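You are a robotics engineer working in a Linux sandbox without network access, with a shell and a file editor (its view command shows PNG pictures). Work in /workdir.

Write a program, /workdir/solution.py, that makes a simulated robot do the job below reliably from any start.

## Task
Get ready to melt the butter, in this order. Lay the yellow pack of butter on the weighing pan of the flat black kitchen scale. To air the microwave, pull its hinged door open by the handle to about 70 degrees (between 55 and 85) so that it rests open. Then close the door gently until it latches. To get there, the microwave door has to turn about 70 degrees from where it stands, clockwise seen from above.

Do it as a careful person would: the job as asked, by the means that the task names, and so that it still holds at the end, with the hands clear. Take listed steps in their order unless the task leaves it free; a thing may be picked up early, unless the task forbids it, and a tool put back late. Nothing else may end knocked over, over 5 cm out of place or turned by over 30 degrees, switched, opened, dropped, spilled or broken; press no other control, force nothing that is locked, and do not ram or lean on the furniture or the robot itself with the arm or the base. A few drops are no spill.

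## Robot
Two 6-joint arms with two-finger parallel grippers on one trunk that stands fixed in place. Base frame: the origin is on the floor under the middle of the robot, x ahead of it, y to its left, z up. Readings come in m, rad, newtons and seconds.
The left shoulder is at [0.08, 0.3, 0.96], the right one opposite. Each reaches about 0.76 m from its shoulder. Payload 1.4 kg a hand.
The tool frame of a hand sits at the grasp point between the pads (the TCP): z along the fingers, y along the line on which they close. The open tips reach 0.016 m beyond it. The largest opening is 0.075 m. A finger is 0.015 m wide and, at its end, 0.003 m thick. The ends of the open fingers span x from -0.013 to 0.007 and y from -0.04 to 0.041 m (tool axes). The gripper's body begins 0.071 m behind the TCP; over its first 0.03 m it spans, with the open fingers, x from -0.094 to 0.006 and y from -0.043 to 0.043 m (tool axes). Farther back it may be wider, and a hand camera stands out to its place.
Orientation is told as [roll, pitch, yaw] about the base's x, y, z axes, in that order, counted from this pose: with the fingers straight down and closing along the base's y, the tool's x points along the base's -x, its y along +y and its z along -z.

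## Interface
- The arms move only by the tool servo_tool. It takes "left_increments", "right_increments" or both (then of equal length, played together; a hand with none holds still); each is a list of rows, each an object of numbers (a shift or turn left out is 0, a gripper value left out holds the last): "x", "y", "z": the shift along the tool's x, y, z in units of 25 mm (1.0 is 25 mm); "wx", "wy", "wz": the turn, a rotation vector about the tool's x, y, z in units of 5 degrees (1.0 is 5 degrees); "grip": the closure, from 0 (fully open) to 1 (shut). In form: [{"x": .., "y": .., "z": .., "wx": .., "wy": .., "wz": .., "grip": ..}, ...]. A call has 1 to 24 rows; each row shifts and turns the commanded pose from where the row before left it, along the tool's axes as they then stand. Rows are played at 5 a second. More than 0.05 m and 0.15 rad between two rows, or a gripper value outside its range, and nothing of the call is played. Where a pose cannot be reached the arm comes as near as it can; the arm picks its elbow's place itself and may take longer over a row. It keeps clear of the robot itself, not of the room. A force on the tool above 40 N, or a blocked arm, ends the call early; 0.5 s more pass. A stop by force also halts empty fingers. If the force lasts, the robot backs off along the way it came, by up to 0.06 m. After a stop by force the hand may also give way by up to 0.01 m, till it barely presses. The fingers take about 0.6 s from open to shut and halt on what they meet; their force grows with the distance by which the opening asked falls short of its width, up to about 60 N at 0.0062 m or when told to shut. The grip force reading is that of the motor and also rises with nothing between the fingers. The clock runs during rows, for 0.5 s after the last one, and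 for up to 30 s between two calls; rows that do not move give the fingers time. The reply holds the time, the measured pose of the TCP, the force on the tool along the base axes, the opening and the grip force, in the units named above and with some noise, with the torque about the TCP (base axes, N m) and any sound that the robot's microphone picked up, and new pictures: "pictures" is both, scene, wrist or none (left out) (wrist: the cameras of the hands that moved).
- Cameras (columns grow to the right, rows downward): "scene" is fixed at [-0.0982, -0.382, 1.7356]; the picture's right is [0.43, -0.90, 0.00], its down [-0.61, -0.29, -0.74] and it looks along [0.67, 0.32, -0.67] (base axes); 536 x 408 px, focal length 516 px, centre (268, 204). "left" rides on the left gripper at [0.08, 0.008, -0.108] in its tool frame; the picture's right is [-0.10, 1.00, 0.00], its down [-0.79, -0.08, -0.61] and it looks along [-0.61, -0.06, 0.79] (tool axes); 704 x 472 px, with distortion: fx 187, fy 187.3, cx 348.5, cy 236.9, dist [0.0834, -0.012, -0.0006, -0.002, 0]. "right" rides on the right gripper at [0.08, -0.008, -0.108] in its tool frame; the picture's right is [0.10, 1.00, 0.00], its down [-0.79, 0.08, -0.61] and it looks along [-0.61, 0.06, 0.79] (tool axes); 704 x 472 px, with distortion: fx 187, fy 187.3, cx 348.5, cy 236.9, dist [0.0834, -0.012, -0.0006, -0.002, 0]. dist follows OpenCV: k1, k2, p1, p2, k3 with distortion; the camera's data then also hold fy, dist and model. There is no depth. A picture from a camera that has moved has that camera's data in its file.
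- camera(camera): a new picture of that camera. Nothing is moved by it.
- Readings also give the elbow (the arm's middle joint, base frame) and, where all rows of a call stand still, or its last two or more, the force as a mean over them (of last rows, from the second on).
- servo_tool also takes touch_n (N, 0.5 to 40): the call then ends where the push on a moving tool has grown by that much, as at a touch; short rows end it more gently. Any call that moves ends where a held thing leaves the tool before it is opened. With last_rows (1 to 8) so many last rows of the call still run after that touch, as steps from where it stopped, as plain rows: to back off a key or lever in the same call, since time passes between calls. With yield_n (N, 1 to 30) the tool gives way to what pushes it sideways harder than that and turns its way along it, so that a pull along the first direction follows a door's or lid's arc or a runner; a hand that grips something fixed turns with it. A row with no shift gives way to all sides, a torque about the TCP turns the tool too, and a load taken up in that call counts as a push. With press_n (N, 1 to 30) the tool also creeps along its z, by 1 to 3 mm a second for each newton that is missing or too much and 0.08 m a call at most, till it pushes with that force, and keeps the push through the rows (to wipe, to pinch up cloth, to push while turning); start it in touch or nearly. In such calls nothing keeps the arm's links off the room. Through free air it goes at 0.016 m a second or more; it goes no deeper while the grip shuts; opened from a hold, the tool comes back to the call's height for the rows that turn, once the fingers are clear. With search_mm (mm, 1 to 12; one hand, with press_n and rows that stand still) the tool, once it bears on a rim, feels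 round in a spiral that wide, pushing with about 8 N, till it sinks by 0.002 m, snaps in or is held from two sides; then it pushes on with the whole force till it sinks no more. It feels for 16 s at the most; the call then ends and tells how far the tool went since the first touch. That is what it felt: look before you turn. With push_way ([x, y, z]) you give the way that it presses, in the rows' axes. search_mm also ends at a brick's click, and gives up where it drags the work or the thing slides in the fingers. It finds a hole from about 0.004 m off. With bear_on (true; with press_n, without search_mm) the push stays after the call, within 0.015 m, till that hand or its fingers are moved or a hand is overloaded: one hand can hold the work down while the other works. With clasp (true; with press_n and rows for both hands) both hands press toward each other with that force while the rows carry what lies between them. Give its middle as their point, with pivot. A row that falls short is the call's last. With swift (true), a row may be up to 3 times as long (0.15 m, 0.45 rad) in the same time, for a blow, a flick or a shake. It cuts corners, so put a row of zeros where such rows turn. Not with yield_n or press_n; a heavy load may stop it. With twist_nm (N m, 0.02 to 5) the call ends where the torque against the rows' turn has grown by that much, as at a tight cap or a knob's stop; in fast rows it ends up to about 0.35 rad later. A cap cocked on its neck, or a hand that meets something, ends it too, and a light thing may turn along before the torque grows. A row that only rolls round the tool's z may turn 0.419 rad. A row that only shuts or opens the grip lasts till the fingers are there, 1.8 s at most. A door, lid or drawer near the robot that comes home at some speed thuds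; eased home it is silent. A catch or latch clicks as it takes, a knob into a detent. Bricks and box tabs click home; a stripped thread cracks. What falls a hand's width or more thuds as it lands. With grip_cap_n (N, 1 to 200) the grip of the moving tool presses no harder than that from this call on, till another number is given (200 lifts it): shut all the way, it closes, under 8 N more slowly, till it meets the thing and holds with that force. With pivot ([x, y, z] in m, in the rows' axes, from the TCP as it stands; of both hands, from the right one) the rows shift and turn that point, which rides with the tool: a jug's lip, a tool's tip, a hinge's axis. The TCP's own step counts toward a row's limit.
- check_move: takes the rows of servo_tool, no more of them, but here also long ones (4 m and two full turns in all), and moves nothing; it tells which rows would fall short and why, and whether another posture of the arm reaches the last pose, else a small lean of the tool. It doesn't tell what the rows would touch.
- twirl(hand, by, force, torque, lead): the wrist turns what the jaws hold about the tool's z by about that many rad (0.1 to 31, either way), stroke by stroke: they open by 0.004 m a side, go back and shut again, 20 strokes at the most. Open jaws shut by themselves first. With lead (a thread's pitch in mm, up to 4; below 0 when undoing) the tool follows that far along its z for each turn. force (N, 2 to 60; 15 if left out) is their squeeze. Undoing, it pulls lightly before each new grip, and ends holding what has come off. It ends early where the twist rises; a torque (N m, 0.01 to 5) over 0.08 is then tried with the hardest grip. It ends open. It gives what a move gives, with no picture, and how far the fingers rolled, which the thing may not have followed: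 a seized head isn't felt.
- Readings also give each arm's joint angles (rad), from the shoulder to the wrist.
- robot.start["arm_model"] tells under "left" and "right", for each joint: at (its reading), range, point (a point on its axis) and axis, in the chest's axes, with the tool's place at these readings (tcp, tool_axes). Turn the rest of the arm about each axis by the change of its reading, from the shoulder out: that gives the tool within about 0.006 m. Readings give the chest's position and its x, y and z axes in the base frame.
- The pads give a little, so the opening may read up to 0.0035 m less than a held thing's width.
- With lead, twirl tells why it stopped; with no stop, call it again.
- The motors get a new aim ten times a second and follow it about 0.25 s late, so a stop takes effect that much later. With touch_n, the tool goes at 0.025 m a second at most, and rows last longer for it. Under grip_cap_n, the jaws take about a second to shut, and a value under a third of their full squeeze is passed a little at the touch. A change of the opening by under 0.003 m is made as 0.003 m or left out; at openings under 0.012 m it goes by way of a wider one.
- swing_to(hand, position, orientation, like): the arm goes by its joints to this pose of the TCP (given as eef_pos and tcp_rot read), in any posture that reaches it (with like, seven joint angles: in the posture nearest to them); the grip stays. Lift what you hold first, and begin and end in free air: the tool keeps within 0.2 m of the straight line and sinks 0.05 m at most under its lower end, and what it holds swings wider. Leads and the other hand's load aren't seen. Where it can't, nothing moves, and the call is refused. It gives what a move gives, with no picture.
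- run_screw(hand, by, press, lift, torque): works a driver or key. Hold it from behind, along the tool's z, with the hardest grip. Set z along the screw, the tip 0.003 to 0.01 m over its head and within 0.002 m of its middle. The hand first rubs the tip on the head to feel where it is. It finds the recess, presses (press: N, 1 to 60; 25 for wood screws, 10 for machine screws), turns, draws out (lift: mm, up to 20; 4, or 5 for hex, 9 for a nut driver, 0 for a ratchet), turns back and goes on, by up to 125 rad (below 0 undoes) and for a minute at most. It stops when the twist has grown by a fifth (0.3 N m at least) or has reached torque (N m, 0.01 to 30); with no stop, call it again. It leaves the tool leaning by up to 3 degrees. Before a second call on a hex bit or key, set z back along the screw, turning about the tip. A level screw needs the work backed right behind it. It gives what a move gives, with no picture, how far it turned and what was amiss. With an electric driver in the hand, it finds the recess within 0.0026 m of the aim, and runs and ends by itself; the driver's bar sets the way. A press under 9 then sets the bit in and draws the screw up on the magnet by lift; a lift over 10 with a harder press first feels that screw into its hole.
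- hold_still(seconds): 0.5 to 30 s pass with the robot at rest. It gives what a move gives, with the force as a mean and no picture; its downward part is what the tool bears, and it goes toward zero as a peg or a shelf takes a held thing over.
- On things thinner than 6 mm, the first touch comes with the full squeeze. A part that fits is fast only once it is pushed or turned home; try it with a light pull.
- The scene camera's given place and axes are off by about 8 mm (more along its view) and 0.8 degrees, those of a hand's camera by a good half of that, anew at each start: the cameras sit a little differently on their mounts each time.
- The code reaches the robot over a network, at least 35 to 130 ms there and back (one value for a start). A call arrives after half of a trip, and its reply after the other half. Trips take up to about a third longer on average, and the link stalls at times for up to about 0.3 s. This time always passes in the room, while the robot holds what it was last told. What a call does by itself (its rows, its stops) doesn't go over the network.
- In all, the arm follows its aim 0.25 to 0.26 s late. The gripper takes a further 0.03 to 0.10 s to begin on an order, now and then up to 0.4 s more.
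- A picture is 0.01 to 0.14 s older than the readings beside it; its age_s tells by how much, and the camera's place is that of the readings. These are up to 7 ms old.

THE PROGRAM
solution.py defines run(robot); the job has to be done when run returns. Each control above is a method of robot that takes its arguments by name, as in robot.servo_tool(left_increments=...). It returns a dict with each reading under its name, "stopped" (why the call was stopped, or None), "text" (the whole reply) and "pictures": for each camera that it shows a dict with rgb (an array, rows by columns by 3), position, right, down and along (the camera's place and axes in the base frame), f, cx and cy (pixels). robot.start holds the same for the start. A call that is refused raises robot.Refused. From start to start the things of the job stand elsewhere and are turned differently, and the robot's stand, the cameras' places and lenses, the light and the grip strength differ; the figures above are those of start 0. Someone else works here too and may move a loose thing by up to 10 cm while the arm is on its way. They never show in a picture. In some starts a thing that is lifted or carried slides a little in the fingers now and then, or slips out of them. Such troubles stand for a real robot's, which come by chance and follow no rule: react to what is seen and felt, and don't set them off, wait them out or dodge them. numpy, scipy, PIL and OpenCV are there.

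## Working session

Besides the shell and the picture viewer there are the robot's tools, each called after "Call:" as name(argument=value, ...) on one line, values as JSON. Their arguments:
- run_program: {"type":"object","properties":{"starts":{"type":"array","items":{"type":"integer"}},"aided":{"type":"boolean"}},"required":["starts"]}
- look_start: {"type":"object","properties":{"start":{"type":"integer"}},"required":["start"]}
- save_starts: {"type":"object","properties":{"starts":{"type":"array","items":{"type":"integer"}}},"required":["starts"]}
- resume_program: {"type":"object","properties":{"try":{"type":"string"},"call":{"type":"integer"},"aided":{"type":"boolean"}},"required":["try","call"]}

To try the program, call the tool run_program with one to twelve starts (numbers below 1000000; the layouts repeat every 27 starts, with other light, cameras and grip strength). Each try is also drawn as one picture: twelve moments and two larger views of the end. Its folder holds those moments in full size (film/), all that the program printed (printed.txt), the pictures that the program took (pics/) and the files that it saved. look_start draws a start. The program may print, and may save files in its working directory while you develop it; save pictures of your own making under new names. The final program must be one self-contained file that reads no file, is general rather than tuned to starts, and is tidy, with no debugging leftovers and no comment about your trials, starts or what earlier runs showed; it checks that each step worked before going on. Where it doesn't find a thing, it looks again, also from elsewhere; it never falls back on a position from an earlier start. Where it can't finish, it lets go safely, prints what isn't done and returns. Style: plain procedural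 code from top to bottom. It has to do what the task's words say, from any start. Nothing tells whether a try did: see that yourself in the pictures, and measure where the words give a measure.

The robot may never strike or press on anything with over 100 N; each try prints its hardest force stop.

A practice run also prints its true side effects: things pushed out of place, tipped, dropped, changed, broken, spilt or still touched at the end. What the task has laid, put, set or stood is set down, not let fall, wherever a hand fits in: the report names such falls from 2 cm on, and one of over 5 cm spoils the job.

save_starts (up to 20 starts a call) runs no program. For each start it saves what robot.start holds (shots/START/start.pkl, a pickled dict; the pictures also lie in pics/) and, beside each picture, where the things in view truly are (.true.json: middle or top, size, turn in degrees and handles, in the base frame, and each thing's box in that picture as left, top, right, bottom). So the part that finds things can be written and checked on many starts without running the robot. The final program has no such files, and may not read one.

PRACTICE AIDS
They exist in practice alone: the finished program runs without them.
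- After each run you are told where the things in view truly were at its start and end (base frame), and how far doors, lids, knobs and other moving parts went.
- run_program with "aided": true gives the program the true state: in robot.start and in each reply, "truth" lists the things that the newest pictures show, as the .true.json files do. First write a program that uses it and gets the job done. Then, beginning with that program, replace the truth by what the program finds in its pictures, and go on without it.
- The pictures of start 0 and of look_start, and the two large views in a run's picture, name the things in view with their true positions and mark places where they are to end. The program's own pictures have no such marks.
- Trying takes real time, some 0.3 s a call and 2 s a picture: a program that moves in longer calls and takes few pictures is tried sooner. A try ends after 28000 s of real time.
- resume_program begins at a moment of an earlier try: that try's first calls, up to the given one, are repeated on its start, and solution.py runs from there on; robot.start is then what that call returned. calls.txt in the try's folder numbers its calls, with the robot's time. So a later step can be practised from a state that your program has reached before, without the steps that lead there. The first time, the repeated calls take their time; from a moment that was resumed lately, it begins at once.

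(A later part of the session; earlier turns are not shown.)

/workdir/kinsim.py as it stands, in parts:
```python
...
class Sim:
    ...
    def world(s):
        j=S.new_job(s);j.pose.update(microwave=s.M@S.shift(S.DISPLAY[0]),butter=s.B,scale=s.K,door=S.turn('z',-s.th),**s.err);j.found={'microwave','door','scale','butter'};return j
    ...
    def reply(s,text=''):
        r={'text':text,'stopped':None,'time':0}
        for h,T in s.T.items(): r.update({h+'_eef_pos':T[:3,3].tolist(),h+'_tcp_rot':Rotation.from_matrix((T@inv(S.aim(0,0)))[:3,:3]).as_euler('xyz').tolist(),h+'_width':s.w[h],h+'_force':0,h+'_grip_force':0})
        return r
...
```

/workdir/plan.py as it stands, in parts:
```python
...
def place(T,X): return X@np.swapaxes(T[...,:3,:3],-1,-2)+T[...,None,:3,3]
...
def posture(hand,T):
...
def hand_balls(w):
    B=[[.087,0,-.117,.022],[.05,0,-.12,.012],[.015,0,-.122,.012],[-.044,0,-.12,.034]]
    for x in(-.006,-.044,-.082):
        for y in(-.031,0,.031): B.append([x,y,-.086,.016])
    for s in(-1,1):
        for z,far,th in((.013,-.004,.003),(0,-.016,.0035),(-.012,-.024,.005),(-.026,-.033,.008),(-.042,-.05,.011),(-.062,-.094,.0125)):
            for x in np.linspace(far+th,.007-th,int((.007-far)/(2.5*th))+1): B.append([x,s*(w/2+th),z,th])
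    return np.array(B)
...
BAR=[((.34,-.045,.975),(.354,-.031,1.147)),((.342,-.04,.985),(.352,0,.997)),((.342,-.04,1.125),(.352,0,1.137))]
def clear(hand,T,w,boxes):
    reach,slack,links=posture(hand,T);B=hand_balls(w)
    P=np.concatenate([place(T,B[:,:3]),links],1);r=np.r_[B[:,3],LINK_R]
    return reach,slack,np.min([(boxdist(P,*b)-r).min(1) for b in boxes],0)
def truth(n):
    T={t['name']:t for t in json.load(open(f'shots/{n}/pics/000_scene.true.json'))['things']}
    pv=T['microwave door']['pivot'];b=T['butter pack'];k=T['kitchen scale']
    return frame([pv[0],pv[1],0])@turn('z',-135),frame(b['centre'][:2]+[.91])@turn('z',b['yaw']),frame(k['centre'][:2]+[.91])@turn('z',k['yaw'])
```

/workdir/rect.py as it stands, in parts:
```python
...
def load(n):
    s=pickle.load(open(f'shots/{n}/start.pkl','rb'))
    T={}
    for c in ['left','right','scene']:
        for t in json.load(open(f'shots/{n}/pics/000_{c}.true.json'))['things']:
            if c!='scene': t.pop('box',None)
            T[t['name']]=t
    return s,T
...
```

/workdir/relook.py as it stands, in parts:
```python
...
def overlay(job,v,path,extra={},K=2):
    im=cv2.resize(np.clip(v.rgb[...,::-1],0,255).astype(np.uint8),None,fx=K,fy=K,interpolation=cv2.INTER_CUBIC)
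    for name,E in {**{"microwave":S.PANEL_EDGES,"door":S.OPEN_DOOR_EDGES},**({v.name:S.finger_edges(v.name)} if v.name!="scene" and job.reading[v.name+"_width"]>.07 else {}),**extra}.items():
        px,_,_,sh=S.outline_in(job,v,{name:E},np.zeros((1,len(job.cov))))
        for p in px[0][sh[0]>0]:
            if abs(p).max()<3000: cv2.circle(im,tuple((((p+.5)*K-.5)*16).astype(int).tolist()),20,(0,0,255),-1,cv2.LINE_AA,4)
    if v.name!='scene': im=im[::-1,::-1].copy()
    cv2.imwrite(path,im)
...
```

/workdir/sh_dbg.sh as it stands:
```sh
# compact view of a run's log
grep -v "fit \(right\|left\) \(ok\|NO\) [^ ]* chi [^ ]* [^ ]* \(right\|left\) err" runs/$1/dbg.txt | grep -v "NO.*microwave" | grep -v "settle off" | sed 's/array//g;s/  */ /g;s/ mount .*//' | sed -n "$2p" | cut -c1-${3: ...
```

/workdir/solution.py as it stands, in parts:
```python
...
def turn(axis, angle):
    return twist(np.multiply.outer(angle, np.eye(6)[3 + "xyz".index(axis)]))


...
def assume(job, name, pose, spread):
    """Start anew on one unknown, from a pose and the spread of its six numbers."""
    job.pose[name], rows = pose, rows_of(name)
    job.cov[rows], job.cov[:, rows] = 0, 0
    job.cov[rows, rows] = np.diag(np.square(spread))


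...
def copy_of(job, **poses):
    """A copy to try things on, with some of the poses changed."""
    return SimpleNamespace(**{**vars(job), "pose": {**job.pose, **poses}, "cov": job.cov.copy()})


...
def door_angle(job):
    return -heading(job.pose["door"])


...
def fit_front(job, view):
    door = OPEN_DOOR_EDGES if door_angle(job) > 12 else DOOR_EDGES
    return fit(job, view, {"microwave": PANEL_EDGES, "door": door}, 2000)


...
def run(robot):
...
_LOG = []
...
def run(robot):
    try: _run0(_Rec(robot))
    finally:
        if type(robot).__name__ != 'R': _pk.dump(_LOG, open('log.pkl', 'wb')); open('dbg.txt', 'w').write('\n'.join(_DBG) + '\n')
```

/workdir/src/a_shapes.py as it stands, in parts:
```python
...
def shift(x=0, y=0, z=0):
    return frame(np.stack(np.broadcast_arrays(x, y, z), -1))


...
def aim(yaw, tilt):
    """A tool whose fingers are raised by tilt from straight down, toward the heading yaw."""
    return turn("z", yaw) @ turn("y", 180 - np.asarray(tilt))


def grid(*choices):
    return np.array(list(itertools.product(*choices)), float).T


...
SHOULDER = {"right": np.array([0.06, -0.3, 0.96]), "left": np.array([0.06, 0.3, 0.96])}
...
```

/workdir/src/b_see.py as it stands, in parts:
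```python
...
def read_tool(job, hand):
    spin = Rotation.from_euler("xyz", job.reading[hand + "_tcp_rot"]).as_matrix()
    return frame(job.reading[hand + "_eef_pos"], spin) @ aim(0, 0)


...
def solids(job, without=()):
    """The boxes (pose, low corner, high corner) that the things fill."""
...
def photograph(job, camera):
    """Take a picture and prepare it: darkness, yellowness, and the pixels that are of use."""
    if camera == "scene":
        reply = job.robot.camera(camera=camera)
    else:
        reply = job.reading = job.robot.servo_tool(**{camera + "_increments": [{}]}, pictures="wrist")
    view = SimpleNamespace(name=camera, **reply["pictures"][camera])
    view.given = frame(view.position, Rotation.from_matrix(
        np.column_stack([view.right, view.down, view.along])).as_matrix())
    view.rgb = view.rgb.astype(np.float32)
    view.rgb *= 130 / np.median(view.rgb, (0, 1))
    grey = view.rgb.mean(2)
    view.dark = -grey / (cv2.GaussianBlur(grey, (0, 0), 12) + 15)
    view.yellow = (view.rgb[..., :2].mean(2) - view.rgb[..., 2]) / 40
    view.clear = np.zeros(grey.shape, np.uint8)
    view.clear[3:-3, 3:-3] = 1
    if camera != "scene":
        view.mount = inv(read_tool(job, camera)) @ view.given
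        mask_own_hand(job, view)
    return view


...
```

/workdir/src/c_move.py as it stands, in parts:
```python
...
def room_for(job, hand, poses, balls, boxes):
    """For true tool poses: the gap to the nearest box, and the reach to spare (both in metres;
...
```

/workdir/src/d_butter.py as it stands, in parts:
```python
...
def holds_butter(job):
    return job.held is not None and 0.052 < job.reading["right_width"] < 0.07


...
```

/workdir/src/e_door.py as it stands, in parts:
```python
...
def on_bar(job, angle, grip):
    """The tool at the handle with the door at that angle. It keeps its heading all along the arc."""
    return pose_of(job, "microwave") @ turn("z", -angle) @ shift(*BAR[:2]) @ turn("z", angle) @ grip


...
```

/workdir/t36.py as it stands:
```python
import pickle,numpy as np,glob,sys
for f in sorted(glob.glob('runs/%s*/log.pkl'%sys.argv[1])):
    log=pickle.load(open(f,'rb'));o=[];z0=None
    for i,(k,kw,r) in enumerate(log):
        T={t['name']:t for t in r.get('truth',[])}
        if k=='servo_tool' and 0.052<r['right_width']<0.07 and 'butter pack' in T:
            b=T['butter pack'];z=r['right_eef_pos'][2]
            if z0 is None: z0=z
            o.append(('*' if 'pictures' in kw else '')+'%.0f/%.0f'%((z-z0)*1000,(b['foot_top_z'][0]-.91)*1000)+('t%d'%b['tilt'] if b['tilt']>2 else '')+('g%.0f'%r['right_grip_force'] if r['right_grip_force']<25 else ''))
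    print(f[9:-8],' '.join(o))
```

```bash
cd /workdir && python3 t36.py 015; n=$(sh sh_dbg.sh 015_start76 '1,$' | grep -n "bar grip" | sed -n 3p | cut -d: -f1); sh sh_dbg.sh 015_start76 "$((n+12)),$((n+62))" 200 | sed 's/approached as far as the arm can//'
```

```text
start54 0/0 4/2 11/10 *12/10 48/47 46/46 *46/46 43/32t4 *43/32t4 49/42 *49/42 26/19
start69 0/0 2/0 4/1 11/8 17/14 *17/14 49/43t3 45/41 *45/42 54/49t4 48/44t4 *48/44t4 46/43t3 *46/43t3 21/18 21/18t3 20/18
start70 0/0 3/0 9/6 15/13 *15/13 37/37 35/35 43/43 *43/43 56/56t4 46/47 *46/47 37/38 *37/38 23/21 36/36 39/39 *39/39 22/23 22/22 23/23
start71 0/0 3/0 6/3 5/2 12/9 *12/9 47/45 *47/45 53/50 46/45 *47/45 20/18
start74 0/0 2/0 8/4 10/7 14/12 *14/13 51/48 45/44 *46/44 46/43 *46/43 24/22 20/18
start75 0/0 9/7 19/19 *19/19 38/37 44/44 *44/44 52/49 47/44 *47/44 46/43 *46/43 20/18
start76 0/0 3/0 3/0 11/8 16/14 *16/15 42/41 *43/41 63/59 47/45 *47/45 40/37 44/42 *44/42 23/21 20/18
start77 0/0 9/8 15/14 *15/14 36/35 43/37 *43/37 61/45t6 48/34t5 *48/34t5 33/18t6 31/18t6 31/18t6
start79 0/0 6/4 12/12 *12/12 42/40 *42/40 43/40 47/45 *47/45 40/37 42/39 *42/39 31/28 23/20
start80 0/0 3/1t3 6/4 8/5 19/17 *19/17 48/47 47/46 *47/46 49/47 *49/47 24/22 19/18
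 #77 t150.7 left 3rows [ 0.7426 -0.0151 1.0519] F [-5.6, 3.1, -0.5] w 0.0118 40.3 
 #78 t156.1 left 24rows [0.7463 0.1549 1.0506] F [-2.5, -1.7, 0.1] w 0.0118 36.1 
 #79 t158.3 left 8rows [0.7669 0.2103 1.0506] F [-7.9, -2.2, 0.2] w 0.0118 36.2 
 #80 t162.0 left 15rows [0.7833 0.241 1.0514] F [7.7, -0.8, 1.4] w 0.0118 35.1 
 #81 t163.0 left 2rows [0.7826 0.2394 1.0508] F [-7.8, -1.9, 0.4] w 0.0118 35.4 
 #82 t164.4 left 3rows [0.7826 0.2393 1.0509] F [-0.3, -0.9, 0.5] w 0.0336 0.1 
 #83 t167.0 left 10rows [0.7131 0.2894 1.0198] F [7.4, 0.5, -1.4] w 0.0336 0.0 
 #84 t168.8 left 3rows [0.7132 0.2889 1.0187] F [0.0, -0.6, -0.6] w 0.0746 0.1 
 #85 fit left ok 127/149 chi 1 0.6s microwave [ 1.0858 0.0682 -0. ] -134.6 door 69.1 left err [ 3.4 3.5 -0.4] [-0.3 0.5 2.4]
 #85 fit left ok 125/150 chi 8 0.6s microwave [ 1.0861 0.0676 -0. ] -134.7 door 68.7 left err [-4.3 0.8 -0.4] [-0.4 1.1 3. ]
 #87 fit left ok 127/150 chi 0 1.5s microwave [ 1.0858 0.0681 -0. ] -134.6 door 69.1 left err [ 3.5 3.2 -0.3] [-0.3 0.5 2.4]
 #87 fit left ok 127/149 chi 7 0.8s microwave [ 1.0859 0.068 -0. ] -134.6 door 68.9 left err [ 3.6 2. -0.1] [-0.4 0.5 2.4]
 bar grip left ([10.0, 8.0, 1.045, 0.0], 27, ([0.1365, 0.0059, 0.0152, 0.0319]), 0.0, 0.0, 0.9364636900897025)
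 #88 t180.6 left 3rows [0.7001 0.2988 1.0375] F [0.7, -1.0, -0.6] w 0.0746 0.1 
 settled True 0.005 [-3. 1.6 -1.3 0.4 -0.2 0.3]
 #89 fit left ok 136/156 chi 0 0.7s microwave [ 1.0859 0.068 -0. ] -134.6 door 69.0 left err [4.3 1.2 0. ] [-0.3 0.5 2.4]
 #90 t184.7 left 3rows [0.7 0.2986 1.0399] F [3.1, 0.5, -1.8] w 0.0346 0.0 
 #91 t186.5 left 6rows [0.7403 0.2675 1.057 ] F [-10.4, -0.8, 0.1] w 0.0346 0.0 
 #92 t187.7 left 2rows [0.7466 0.2672 1.04 ] F [-8.9, -1.6, -0.1] w 0.0346 0.0 
 #93 t188.5 left 1rows [0.7473 0.2663 1.0438] F [-7.6, -0.2, 0.0] w 0.0346 0.0 
 settled True 0.003 [-0.6 0.4 1.4 -0.1 0.1 0.1]
 #94 fit left ok 118/126 chi 2 0.8s microwave [ 1.0861 0.0676 -0. ] -134.7 door 68.9 left err [ 3.2 3.8 -1.3] [-0.5 0.6 2.4]
 #95 t191.3 left 3rows [0.7474 0.2661 1.0438] F [-6.7, -0.8, 1.2] w 0.0346 0.0 
 #96 t192.9 left 5rows [0.782 0.2392 1.0504] F [-11.4, -0.9, -0.4] w 0.0346 0.2 
 settled True 0.003 [-2.1 0.9 -0.8 -0.2 -0.2 0.1]
 #97 t195.1 left 3rows [0.7828 0.2389 1.0507] F [-10.0, 0.0, 0.1] w 0.0118 37.6 
 #98 t200.5 left 24rows [0.7354 0.0763 1.0506] F [-10.1, 3.2, 0.5] w 0.0118 37.8 
 #99 t202.7 left 8rows [0.7384 0.0147 1.0509] F [-14.6, 5.4, -0.1] w 0.0115 36.4 
 #100 t205.1 left 9rows [ 0.7438 -0.0087 1.0511] F [-12.9, 4.6, -0.1] w 0.0115 36.7 
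 #101 t205.9 left 1rows [ 0.7436 -0.0091 1.0516] F [-11.4, 3.7, -0.7] w 0.0115 36.6 
 #102 t207.3 left 3rows [ 0.7441 -0.0088 1.0528] F [1.3, -0.3, 1.0] w 0.0336 0.1 
 #103 t209.8 left 10rows [0.674 0.0383 1.021 ] F [7.5, -2.8, -0.8] w 0.0336 0.0 
 #104 t211.4 left 3rows [0.6737 0.0385 1.0207] F [4.9, -2.2, -1.2] w 0.0749 0.1 
 #105 fit left ok 193/204 chi 1 0.7s microwave [1.0862 0.0673 0. ] -134.7 door 27.2 left err [5.5 2.4 0.8] [-0.3 0.9 2.9]
 #106 t217.9 left 21rows [0.2886 0.2174 0.8846] F [5.0, -2.8, -0.5] w 0.0749 0.0 
 #107 t218.7 left 1rows [0.2833 0.2161 0.8824] F [-4.0, 1.7, -0.2] w 0.0749 0.1 
 settled True 0.005 [ 0.8 -0.4 -0.7 -0.2 -0.2 -0.1]
 bar grip right ([55.0, 8.0, 1.065, 0.008], 0, ([ 0.6314, 0.0157, 0.3435, 104.7444]), 0.0, 0.0, 106.67771352541182)
 #108 t223.7 right 18rows [ 0.6517 -0.0261 1.0429] F [-6.5, -4.9, 0.4] w 0.0749 0.0 
 settled True 0.005 [ 0.6 -3.2 -1.7 0.3 0.3 -0.2]
 #109 fit right ok 71/89 chi 1 0.6s microwave [1.0863 0.0672 0. ] -134.7 door 27.0 right err [ -9.5 -2.5 -11.6] [-3.1 -0.2 -0.8]
 #109 fit right ok 71/91 chi 7 0.7s microwave [1.0863 0.0672 0. ] -134.7 door 26.9 right err [ -8.9 -3.2 -11.6] [-3.2 -0.3 -0.9]
 #109 fit right ok 55/85 chi 1 0.6s microwave [1.0863 0.0672 0. ] -134.7 door 31.5 right err [ -8.2 -2.4 -10.1] [-2.8 -0.4 -1. ]
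 #109 fit right ok 66/96 chi 2 0.6s microwave [1.0863 0.0672 0. ] -134.7 door 33.5 right err [ -7.4 -2.7 -10.4] [-2.9 -0.5 -1.2]
 #110 t232.0 right 3rows [ 0.6522 -0.0251 1.0433] F [-2.3, -2.3, 0.6] w 0.0346 0.0 
 #111 t233.8 right 6rows [ 0.7029 -0.0065 1.0545] F [-8.9, -3.9, -0.5] w 0.0346 0.2 
 #112 t234.6 right 1rows [ 0.7065 -0.0101 1.0486] F [-7.1, -3.4, 0.5] w 0.0346 0.2 
 settled True 0.003 [ 1.3 -0.2 0.4 -0.1 -0. -0.1]
 #113 fit right ok 60/83 chi 2 1.3s microwave [1.0866 0.0666 0. ] -134.8 door 26.5 right err [ -8.4 0.1 -11. ] [-3.2 -0.3 -1. ]
 #113 fit right ok 63/84 chi 9 0.7s microwave [1.0864 0.0671 0. ] -134.7 door 26.6 right err [-7.8 -1. -7.2] [-2.8 -0.8 -1.2]
 #113 fit right ok 51/72 chi 4 0.7s microwave [1.0865 0.0667 0. ] -134.8 door 33.2 right err [ -7.4 -1. -10.3] [-3.3 -0.6 -1.2]
```

View /workdir/runs/015_start76/film.png

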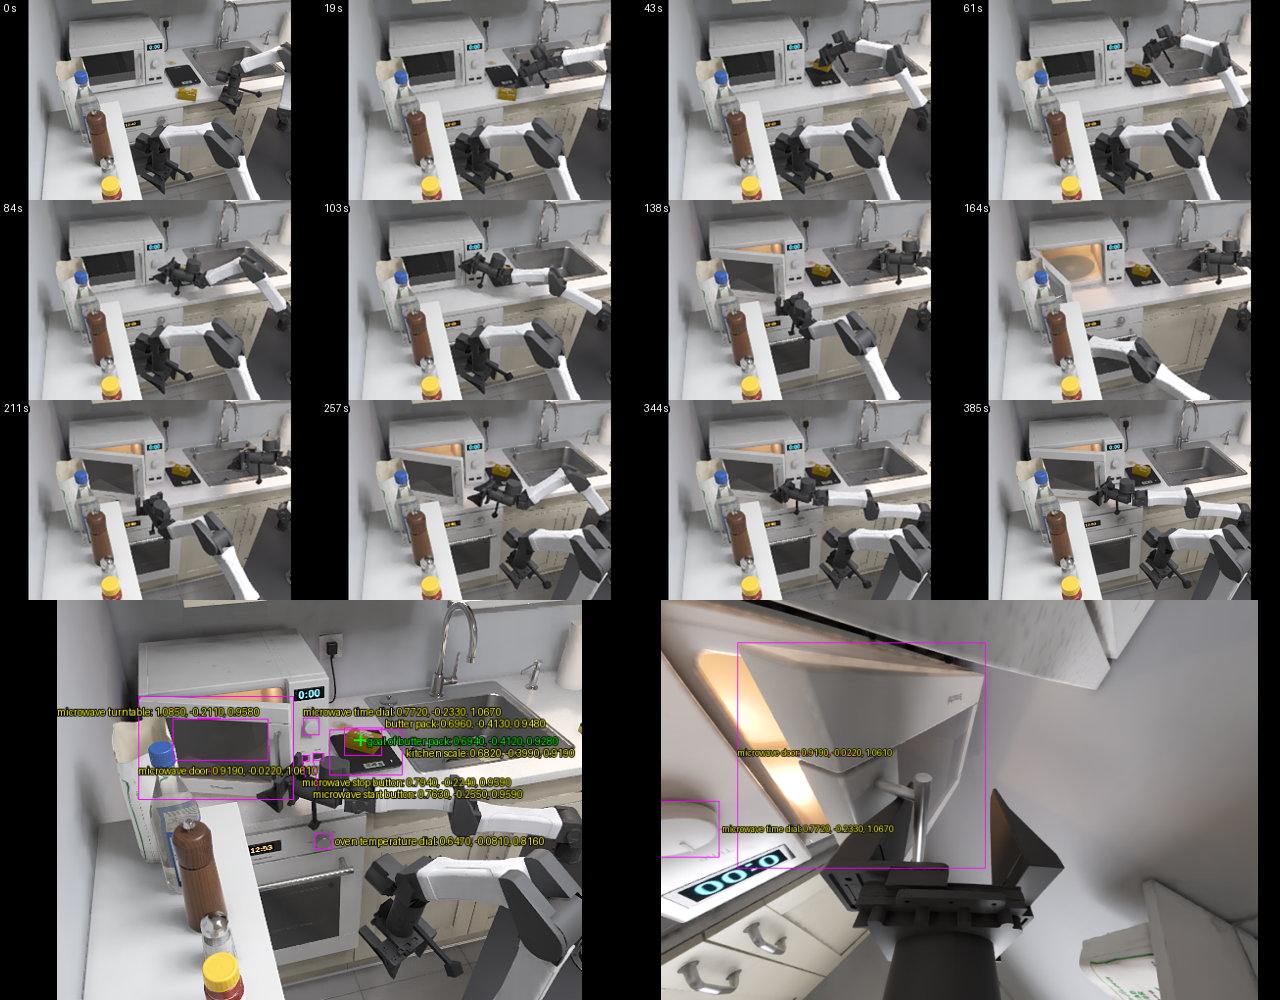

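```bash
cd /workdir && grep "bar grip" runs/015_start76/dbg.txt | sed 's/array//g;s/  */ /g' | cut -c1-150; awk '/#114 /,0' runs/015_start76/dbg.txt | grep -v "fit\|settle off" | sed 's/  */ /g;s/hand out of reach, approached as far as the arm can//;s/(row [0-9]*://' | cut -c1-150 | head -24; grep "#5[0-9] t\|#4[5-9] t" runs/015_start76/dbg.txt | sed 's/  */ /g' | cut -c1-110 | head -12
```

```text
 bar grip right ([55.0, 8.0, 1.065, 0.008], 27, ([103.3767, 0.0529, 0. , 0.1316]), 0.0, 0.0, 105.31001039563526)
 bar grip right ([55.0, 15.0, 1.09, 0.008], 27, ([2.9216, 0.0022, 0. , 0.0323]), 0.0, 0.0, 5.738270298251797)
 bar grip left ([10.0, 8.0, 1.045, 0.0], 70, ([0.1451, 0.0063, 0.02 , 0. , 0. , 0. , 0. , 0.002 , 0.4376]), 0.0, 0.0, 1.2376411330105623)
 bar grip left ([10.0, 8.0, 1.045, 0.0], 27, ([0.1365, 0.0059, 0.0152, 0.0319]), 0.0, 0.0, 0.9364636900897025)
 bar grip right ([55.0, 8.0, 1.065, 0.008], 0, ([ 0.6314, 0.0157, 0.3435, 104.7444]), 0.0, 0.0, 106.67771352541182)
 bar grip right ([55.0, 8.0, 1.065, 0.008], 0, ([ 2.8061, 0.2669, 0.5719, 105.7424]), 0.0, 0.0, 107.67575101909259)
 bar grip right ([55.0, 8.0, 1.065, 0.008], 0, ([ 0.9769, 0.2917, 1.0882, 106.2353]), 0.0, 0.0, 108.16858846926226)
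 bar grip right ([55.0, 8.0, 1.065, 0.008], 0, ([0. , 0. , 0.0207, 2.3966]), 0.0, 0.0, 4.329942138291366)
 bar grip right ([52.0, 8.0, 1.065, 0.008], 0, ([0. , 0. , 0. , 1.6065]), 0.0, 0.0, 3.539811921505075)
 bar grip right ([52.0, 8.0, 1.065, 0.008], 0, ([0. , 0. , 0. , 1.369]), 0.0, 0.0, 3.3023780194838963)
 #114 t244.0 right 3rows [ 0.7069 -0.0104 1.049 ] F [-6.4, -3.5, 1.0] w 0.0346 0.1 
 #115 t245.8 right 6rows [0.7433 0.0292 1.0435] F [-4.8, -3.2, 0.8] w 0.0346 0.0 
 #116 t247.0 right 3rows [0.7428 0.0291 1.0528] F [2.3, 0.9, 0.0] w 0.0346 0.2 
 #117 t249.4 right 9rows [0.6558 0.0144 1.0244] F [2.8, 1.5, -2.1] w 0.0346 0.0 
 #118 t250.8 right 3rows [0.6557 0.0136 1.0244] F [0.8, 0.2, -1.4] w 0.0746 0.1 
 #120 t254.5 left 3rows [0.2828 0.2158 0.8813] F [-1.0, 0.7, 0.4] w 0.0749 0.1 
 settled True 0.005 [ 1.4 -0.7 0.8 -0.1 0.1 -0.1]
 bar grip right ([55.0, 8.0, 1.065, 0.008], 0, array([ 2.8061, 0.2669, 0.5719, 105.7424]), 0.0, 0.0, 107.67575101909259)
 #121 t256.6 right 3rows [0.6488 0.005 1.0515] F [5.8, 4.4, -0.2] w 0.0746 0.0 
 #122 t257.4 right 1rows [0.6507 0.0002 1.0471] F [4.3, 3.5, -1.2] w 0.0746 0.1 
 settled True 0.005 [-0.6 -0.2 0.1 0.1 -0.2 -0.1]
 #124 t262.0 right 3rows [ 0.6504 -0.0003 1.048 ] F [0.7, 1.1, -1.3] w 0.0346 0.1 
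 #125 t263.8 right 6rows [0.7035 0.0061 1.0668] F [-8.7, -5.3, -0.2] w 0.0346 0.1 
 #126 t264.8 right 2rows [0.7051 0.0079 1.0523] F [-8.0, -4.9, -0.5] w 0.0346 0.2 
 settled True 0.003 [ 1.1 -0.5 -0.4 0. 0.4 0.1]
 #128 t270.8 right 3rows [0.7053 0.0079 1.0527] F [-7.3, -3.4, -0.2] w 0.0346 0.1 
 #129 t272.4 right 5rows [0.75 0.014 1.05 ] F [-0.5, -0.5, -0.1] w 0.0346 0.0 
 #130 t273.4 right 2rows [0.7474 0.0111 1.0871] F [-3.7, -1.7, 2.4] w 0.0346 0.1 
 #131 t274.9 right 4rows [0.7511 0.0126 1.054 ] F [-3.5, -1.5, 2.0] w 0.0346 0.1 
 #132 t275.7 right 1rows [0.7508 0.0122 1.0603] F [-2.3, -0.1, 1.7] w 0.0346 0.0 
 settled True 0.003 [ 0.6 -0.2 0.1 0. -0.3 0. ]
 #133 t277.7 right 3rows [0.7513 0.0126 1.0517] F [-1.8, 0.1, -0.5] w 0.0106 32.1 
 #134 t280.6 right 23rows [ 0.7605 -0.0009 1.0643] F [-1.7, 0.5, 2.1] w 0.0102 34.4 stopped in row 12 (right hand): the force on the tool passed its l
 #135 t282.0 right 3rows [ 0.7629 -0.0005 1.0362] F [-1.9, 0.0, -3.3] w 0.0342 0.0 
 #45 t84.2 right 3rows [ 0.7272 -0.1691 1.0397] F [-0.2, -0.2, -0.2] w 0.0749 0.0 
 #47 t88.4 right 3rows [ 0.7177 -0.1719 1.0613] F [5.8, 2.1, 0.5] w 0.0749 0.0 
 #49 t92.7 right 3rows [ 0.7171 -0.1718 1.0639] F [3.7, 1.2, -0.6] w 0.0349 0.0 
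 #50 t94.5 right 6rows [ 0.7651 -0.1607 1.0836] F [-13.6, -2.0, -0.9] w 0.0349 0.0 
 #51 t95.5 right 2rows [ 0.7719 -0.1598 1.0726] F [-14.6, -3.7, 0.2] w 0.0349 0.0 
 #53 t98.2 right 3rows [ 0.7719 -0.1604 1.073 ] F [-8.2, -1.2, 0.3] w 0.0349 0.1 
 #54 t99.8 right 5rows [ 0.8143 -0.1517 1.0672] F [5.1, 1.6, 0.5] w 0.0349 0.1 
 #55 t101.2 right 3rows [ 0.8104 -0.1531 1.1057] F [-4.9, -1.3, 1.4] w 0.0349 0.1 
 #56 t102.5 right 3rows [ 0.8144 -0.153 1.0687] F [8.7, 2.5, -2.2] w 0.0349 0.1 
 #57 t103.5 right 2rows [ 0.8139 -0.1531 1.0779] F [-1.3, 0.0, -1.0] w 0.0349 0.0 
 #58 t104.4 right 1rows [ 0.8129 -0.154 1.0871] F [7.5, 0.6, -1.3] w 0.0349 0.1 
 #59 t105.2 right 1rows [ 0.813 -0.1527 1.0803] F [-4.3, -0.4, -0.9] w 0.0349 0.1 
```

```bash
cd /workdir && for c in 109 113 119 123 127; do grep "#$c fit" runs/015_start76/dbg.txt | grep " ok .*door" | sed 's/  */ /g' | sed -E 's/.*(#[0-9]+) fit (\w+) ok ([0-9\/]+) chi ([0-9]+).* door ([-0-9.]+).*/\1\2 \3 c\4 \5/' | tr '\n' ';'; echo; done; cp solution.py tmp/solution_015.py; cat > t41.py <<'E'
"""capture the door looks of runs made with the present code"""
import pickle,sys,copy,os,numpy as np,solution as S,replay
S.look=replay._look;S.photograph=replay._ph
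_s=S.spot_door
for d in sys.argv[1:]:
    log=pickle.load(open(d+'/log.pkl','rb'));out=[];r=replay.R(log);S._LOG.clear()
    def cap(job,view):
        j=S.copy_of(job);j.robot=None;j.rng=None;j.heard='';j.reading={k:v for k,v in j.reading.items() if k!='pictures'}
        T=[t['now'] for t in log[r.i][2].get('truth',[]) if t['name']=='microwave door']
        out.append((r.i,j,view,T[0] if T else None));return _s(job,view)
    S.spot_door=cap
    try: S.run(r)
    except replay.Done: pass
    pickle.dump(out,open('tmp/df_%s.pkl'%os.path.basename(d),'wb'));print(d,len(out),end='; ')
E
(python3 t41.py runs/015_start70 runs/015_start77 runs/015_start69 > tmp/o1.txt 2>&1 &); python3 t41.py runs/015_start76; python3 - <<'E'
import pickle,numpy as np,cv2,solution as S,relook
C=pickle.load(open('tmp/df_015_start76.pkl','rb'));print([(i,v.name[0],round(S.door_angle(j),1),t) for i,j,v,t in C])
ims=[]
for i,j,v,t in C:
    if i in(109,113):
        j.rng=np.random.default_rng(0);S.assume(j,'door',S.turn('z',-t),[0]*5+[.3]);S.fit_front(j,v);relook.overlay(j,v,'tmp/a.png');ims.append(cv2.imread('tmp/a.png')[100:,300:1100])
cv2.imwrite('tmp/m.png',np.hstack(ims))
E
```

```text
#109right 71/89 c1 27.0;#109right 71/91 c7 26.9;#109right 55/85 c1 31.5;#109right 66/96 c2 33.5;
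#113right 60/83 c2 26.5;#113right 63/84 c9 26.6;#113right 51/72 c4 33.2;#113right 55/72 c3 33.8;#113right 52/80 c2 38.0;#113right 52/79 c13 38.2;
#119right 72/89 c6 30.5;#119right 76/89 c1 30.3;
#123right 71/83 c2 30.4;#123right 69/82 c9 30.3;
#127right 57/71 c0 29.8;#127right 55/73 c3 36.8;#127right 57/72 c5 29.6;#127right 54/72 c1 37.0;
Not done: shut the door (the door was not heard to latch).
runs/015_start76 24; [(35, 'r', -0.0, 0.0), (39, 'r', -0.1, 0.0), (46, 'r', -0.2, 0.0), (48, 'r', -0.0, 0.0), (52, 'r', -0.0, 0.0), (67, 'r', 26.6, 26.1), (70, 'l', 26.2, 26.1), (74, 'l', 26.2, 26.1), (85, 'l', 69.7, 68.9), (87, 'l', 69.1, 68.9), (89, 'l', 68.9, 68.9), (94, 'l', 69.0, 68.9), (105, 'l', 26.9, 27.1), (109, 'r', 27.2, 27.1), (113, 'r', 27.0, 27.1), (119, 'r', 33.8, 30.7), (123, 'r', 30.3, 30.7), (127, 'r', 30.4, 30.7), (138, 'r', 27.3, 24.7), (139, 's', 27.3, 24.7), (145, 'r', 25.0, 24.0), (151, 'r', 22.9, 22.2), (157, 'r', 21.9, 22.8), (163, 'r', 22.3, 21.9)]
```

View /workdir/tmp/m.png

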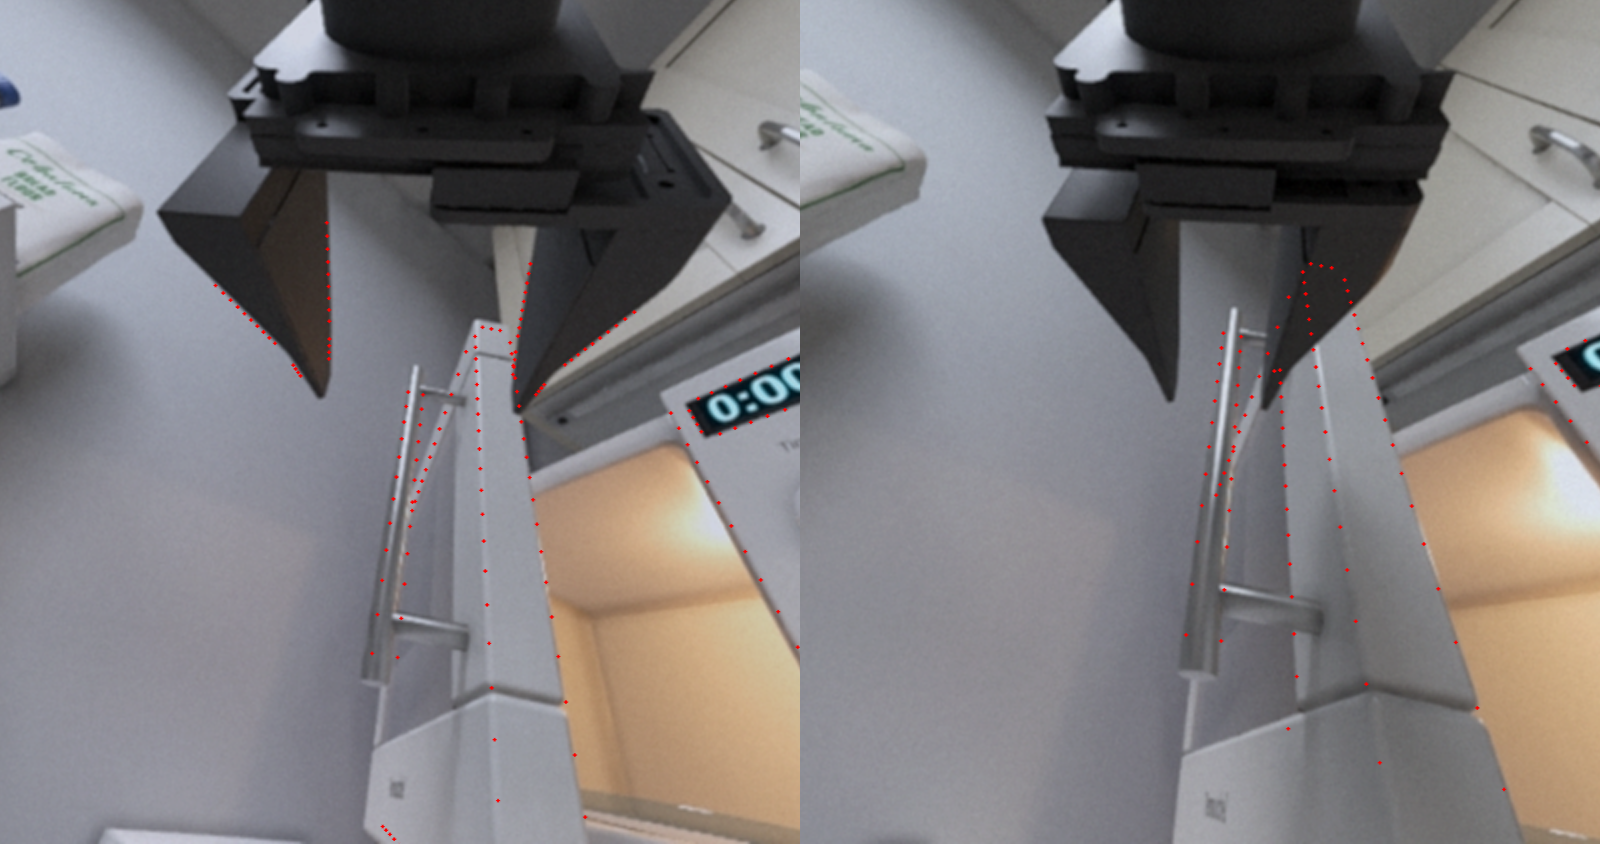

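```bash
cd /workdir && awk '/#133 /,0' runs/015_start76/dbg.txt | grep -v "fit\|settle off\|left\|bar grip" | sed 's/  */ /g;s/hand out of reach, approached as far as the arm can//;s/(row [0-9]*://;s/F \[[^]]*\]//' | cut -c1-170 | head -16; python3 - <<'E'
import pickle
log=pickle.load(open('/workdir/runs/015_start76/log.pkl','rb'))
for i in (46,54,60,109,113,129,133,134,135,136,137,141,142,143): print(i,log[i][2]['right_joint angles'],log[i][2]['right_tcp_rot'])
print([(j['range']) for j in log[0][2]['arm_model']['right']['joints']] if 'joints' in log[0][2]['arm_model']['right'] else log[0][2]['arm_model']['right'].keys())
E
```

```text
 #133 t277.7 right 3rows [0.7513 0.0126 1.0517]  w 0.0106 32.1 
 #134 t280.6 right 23rows [ 0.7605 -0.0009 1.0643]  w 0.0102 34.4 stopped in row 12 (right hand): the force on the tool passed its limit at 40 N (the readings are from af
 #135 t282.0 right 3rows [ 0.7629 -0.0005 1.0362]  w 0.0342 0.0 
 #136 t284.4 right 9rows [0.7629 0. 1.001 ]  w 0.0342 0.3 
 #137 t285.8 right 3rows [0.7625 0.0003 1.0001]  w 0.0746 0.0 
 settled True 0.005 [ 1.8 0.1 0.7 0. 0.3 -0.3]
 #141 t319.4 right 6rows [0.7628 0.001 1.0147]  w 0.0746 0.1 stopped in row 6 (right hand): the arm was blocked (hand on something outside); the commanded pose is now the
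 #142 t321.8 right 3rows [ 0.7639 -0.0005 0.9992]  w 0.0339 0.2 
 #143 t323.0 right 10rows [0.7636 0.0005 1. ]  w 0.0339 0.1 stopped in row 4 (right hand): the arm was blocked (hand on something outside); the commanded pose is now the 
 #144 t324.4 right 3rows [0.7635 0.0006 0.9946]  w 0.0749 0.2 
 settled True 0.005 [ 1.6 -0.2 0.7 0.1 0.3 -0.3]
 #147 t339.2 right 6rows [0.763 0.0013 0.997 ]  w 0.0749 0.1 
 settled False 0.005 [ 68.1 25.9 112.9 -0.6 4.9 -4. ]
 #148 t341.6 right 3rows [ 0.7632 -0.0024 0.9984]  w 0.0342 1.2 
 #149 t344.5 right 9rows [ 0.764 -0.0033 1.0131]  w 0.0342 0.0 stopped in row 9 (right hand): the arm was blocked (hand on something outside); the commanded pose is now t
 #150 t345.9 right 3rows [ 0.764 -0.0022 0.9827]  w 0.0746 0.1 
46 [0.208, 0.763, 0.0, 1.431, -0.737, 1.634, 0.031] [2.819, -1.452, -2.672]
54 [0.206, 1.299, 0.0, 0.394, -0.328, 1.628, 0.023] [2.976, -1.361, -2.826]
60 [0.201, 1.274, 0.0, 0.419, -0.361, 1.621, 0.024] [2.995, -1.328, -2.843]
109 [0.536, 0.702, 0.0, 1.552, -0.829, 1.976, -0.037] [2.99, -1.434, -2.861]
113 [0.51, 0.915, 0.0, 1.145, -0.635, 1.95, -0.035] [2.998, -1.433, -2.869]
129 [0.515, 1.342, 0.0, 0.283, -0.173, 1.974, -0.026] [2.95, -1.459, -2.84]
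133 [0.51, 1.354, 0.0, 0.257, -0.166, 1.967, -0.024] [2.93, -1.452, -2.819]
134 [0.469, 1.363, 0.0, 0.213, -0.157, 1.878, -0.005] [2.873, -1.423, -2.71]
135 [0.469, 1.401, 0.0, 0.195, -0.117, 1.876, -0.007] [2.902, -1.48, -2.738]
136 [0.471, 1.442, 0.0, 0.18, -0.065, 1.881, -0.01] [-2.698, -1.555, 2.858]
137 [0.471, 1.442, 0.0, 0.18, -0.063, 1.878, -0.012] [-2.428, -1.557, 2.59]
141 [0.471, 1.41, 0.0, 0.218, -0.105, 1.878, -0.017] [-3.063, -1.527, -3.056]
142 [0.471, 1.412, 0.0, 0.257, -0.122, 1.887, -0.026] [-2.476, -1.541, 2.632]
143 [0.473, 1.428, 0.0, 0.229, -0.117, 1.888, -0.03] [-2.54, -1.534, 2.695]
dict_keys(['at', 'range', 'point', 'axis', 'slides', 'tcp', 'tool_axes'])
```

```bash
cd /workdir && ls runs/015_start76/film | tr '\n' ' '; python3 - <<'E'
import pickle,numpy as np,cv2,glob
log=pickle.load(open('/workdir/runs/015_start76/log.pkl','rb'))
g=lambda i,c:np.ascontiguousarray(log[i][2]['pictures'][c]['rgb'][...,::-1])
a=g(127,'right')[::-1,::-1][:,116:588];b=g(138,'right')[::-1,::-1][:,116:588]
f=sorted(glob.glob('/workdir/runs/015_start76/film/*'));c=cv2.imread(f[10]);print(f[10],c.shape)
h,w=c.shape[:2];c=cv2.resize(c[int(.25*h):int(.7*h),int(.2*w):int(.6*w)],(560,472),interpolation=cv2.INTER_CUBIC)
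cv2.imwrite('/workdir/tmp/m.png',np.hstack([a,b,c]))
for i in (134,135,136): print([l for l in log[i][2]['text'].split('\n') if l.startswith(('right_force','right_mom','stop'))])
E
```

```text
00_0s.png 01_19s.png 02_43s.png 03_61s.png 04_84s.png 05_103s.png 06_138s.png 07_164s.png 08_211s.png 09_257s.png 10_344s.png 11_385s.png /workdir/runs/015_start76/film/10_344s.png (400, 640, 3)
['right_force: [-1.7, 0.5, 2.1]', 'right_moment: [0.07, -0.37, -0.04]', 'stops so far: 1, the hardest at 40 N', 'stopped in row 12 (right hand): the force on the tool passed its limit at 40 N (the readings are from after the stop); the commanded pose is now the measured one']
['right_force: [-1.9, 0.0, -3.3]', 'right_moment: [-0.05, 0.09, -0.04]', 'stops so far: 1, the hardest at 40 N']
['right_force: [20.5, 10.2, 8.1]', 'right_moment: [-0.14, 0.14, 0.0]', 'stops so far: 1, the hardest at 40 N']
```

View /workdir/tmp/m.png

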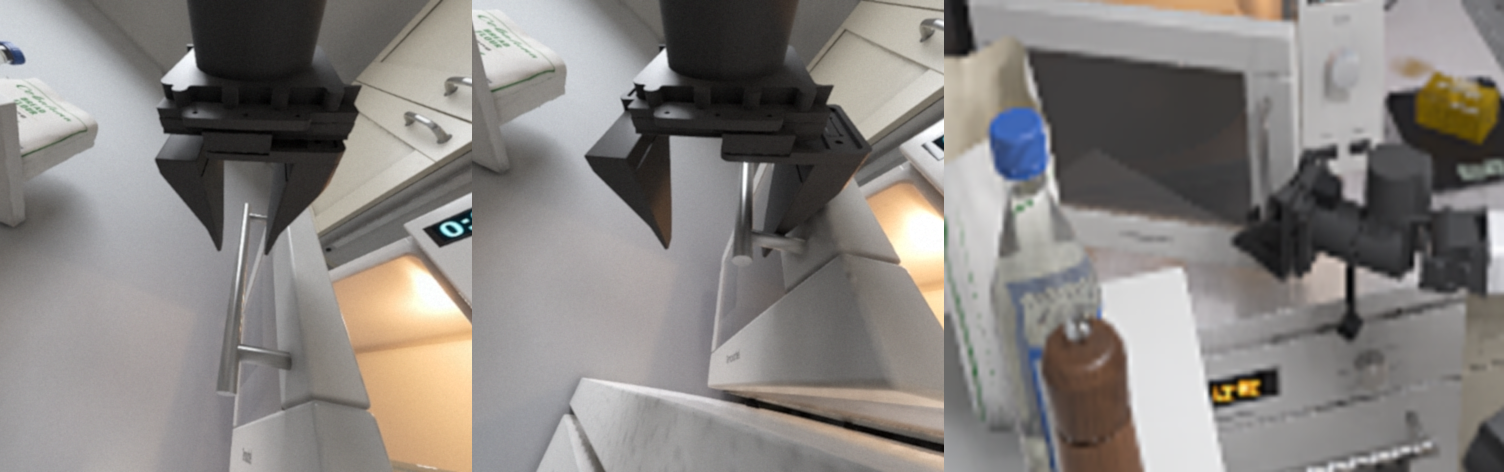

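```bash
cd /workdir && cat > t42.py <<'E'
import pickle,numpy as np,solution as S,kinsim,glob,types
from numpy.linalg import inv,norm
log=pickle.load(open('runs/015_start76/log.pkl','rb'));A=log[0][2]['arm_model']['right']
print('range',np.round(A['range'],2).tolist())
for i in (54,60,113,129,133,134,135,136):
    r=log[i][2];T=S.read_tool(types.SimpleNamespace(reading=r),'right');print(i,r['right_joint angles'][3],'%.1f'%(1000*S.posture('right',T[None])[0][0]),end=' | ')
print()
s=kinsim.Sim(22,0,0);s.err={h:np.eye(4) for h in s.err};job=s.world();job.reading=s.reply()
yaw,pitch,height=S.grid(np.arange(-20,66,3),(0,4,8,12,16,20),np.arange(1.025,1.1,.01))
for hand,angles in(('right',(0,5,10,15,20,24,27,31)),('left',(12,15,18,21,24,27))):
    for a in angles:
        G=S.shift(z=height)@S.aim(90+yaw,90+pitch);j=S.copy_of(job,door=S.turn('z',-a))
        g,r=S.room_for(job,hand,S.on_bar(job,a,G),S.hand_balls(.034),S.solids(j,['handle']))
        k=np.argmax(np.where(g>.008,r,-1));print(hand[0],a,'reach %.0f gap %.0f'%(r[k]*1000,g[k]*1000),(yaw[k],pitch[k],round(height[k],3)),end='; ')
    print()
# read TCP against the true bar at the first grip
from plan import truth
o=[]
for f in sorted(glob.glob('runs/01[45]*/log.pkl')):
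    n=int(f.split('start')[1].split('/')[0]);M=truth(n%27)[0];d=open(f[:-7]+'dbg.txt').read()
    short=eval(d.split('bar grip right (')[1].split(']')[0]+']')[3]
    for k,kw,r in pickle.load(open(f,'rb')):
        if k=='servo_tool' and .008<r['right_width']<.014:
            T=S.read_tool(types.SimpleNamespace(reading=r),'right');b=S.place(M,[(*S.BAR[:2],T[2,3])])[0];u=(b-S.SHOULDER['right']);u/=norm(u)
            o.append(round(1000*((T[:3,3]+short*T[:3,2]-b)@u)));break
print(o)
E
python3 t42.py
```

```text
range [[-2.58, 3.02], [-1.54, 2.06], [0.0, 0.0], [0.03, 3.05], [-1.54, 1.54], [0.03, 3.11], [-2.06, 2.06]]
54 0.394 1.7 | 60 0.419 2.1 | 113 1.145 51.9 | 129 0.283 0.2 | 133 0.257 -0.1 | 134 0.213 0.3 | 135 0.195 0.1 | 136 0.18 0.2 | 
r 0 reach 6 gap 10 (55.0, 20.0, 1.065); r 5 reach 19 gap 11 (58.0, 20.0, 1.065); r 10 reach 27 gap 11 (61.0, 20.0, 1.065); r 15 reach 33 gap 11 (64.0, 20.0, 1.065); r 20 reach 34 gap 8 (64.0, 20.0, 1.065); r 24 reach 33 gap 8 (61.0, 8.0, 1.025); r 27 reach 28 gap 10 (55.0, 16.0, 1.025); r 31 reach 17 gap 9 (52.0, 16.0, 1.025); 
l 12 reach -87 gap -50 (-20.0, 0.0, 1.025); l 15 reach -74 gap -50 (-20.0, 0.0, 1.025); l 18 reach -8 gap 9 (16.0, 16.0, 1.025); l 21 reach 5 gap 12 (19.0, 16.0, 1.025); l 24 reach 17 gap 12 (19.0, 16.0, 1.025); l 27 reach 29 gap 11 (22.0, 16.0, 1.025); 
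[0, 7, 1, 11, 2, 2, 3, 4, 1, -3, -10, -3, 3, -11, -9, 2, 3, 13, 8, 2, -4, 6]
```

```bash
cd /workdir && ls && wc -l src/*.py && cat build.sh
```

```text
ba.py
build.sh
fake.py
kin.py
kinsim.py
mont.py
pics
plan.py
rect.py
relook.py
replay.py
runs
sh_dbg.sh
shots
solution.py
src
start0
t1.py
t10.py
t11.py
t12.py
t13.py
t14.py
t15.py
t16.py
t17.py
t18.py
t19.py
t2.py
t20.py
t21.py
t22.py
t23.py
t24.py
t25.py
t26.py
t27.py
t28.py
t29.py
t3.py
t30.py
t31.py
t32.py
t33.py
t34.py
t35.py
t36.py
t37.py
t38.py
t39.py
t4.py
t40.py
t41.py
t42.py
t5.py
t6.py
t7.py
t8.py
t9.py
tab.py
tab2.py
tmp
vis.py
  198 src/a_shapes.py
  405 src/b_see.py
  154 src/c_move.py
  252 src/d_butter.py
   56 src/dev.py
  116 src/e_door.py
   26 src/x_run.py
    8 src/x_survey.py
 1215 total
cd /workdir; cat src/a_shapes.py src/b_see.py src/c_move.py src/d_butter.py src/e_door.py src/x_run.py src/dev.py > solution.py
```

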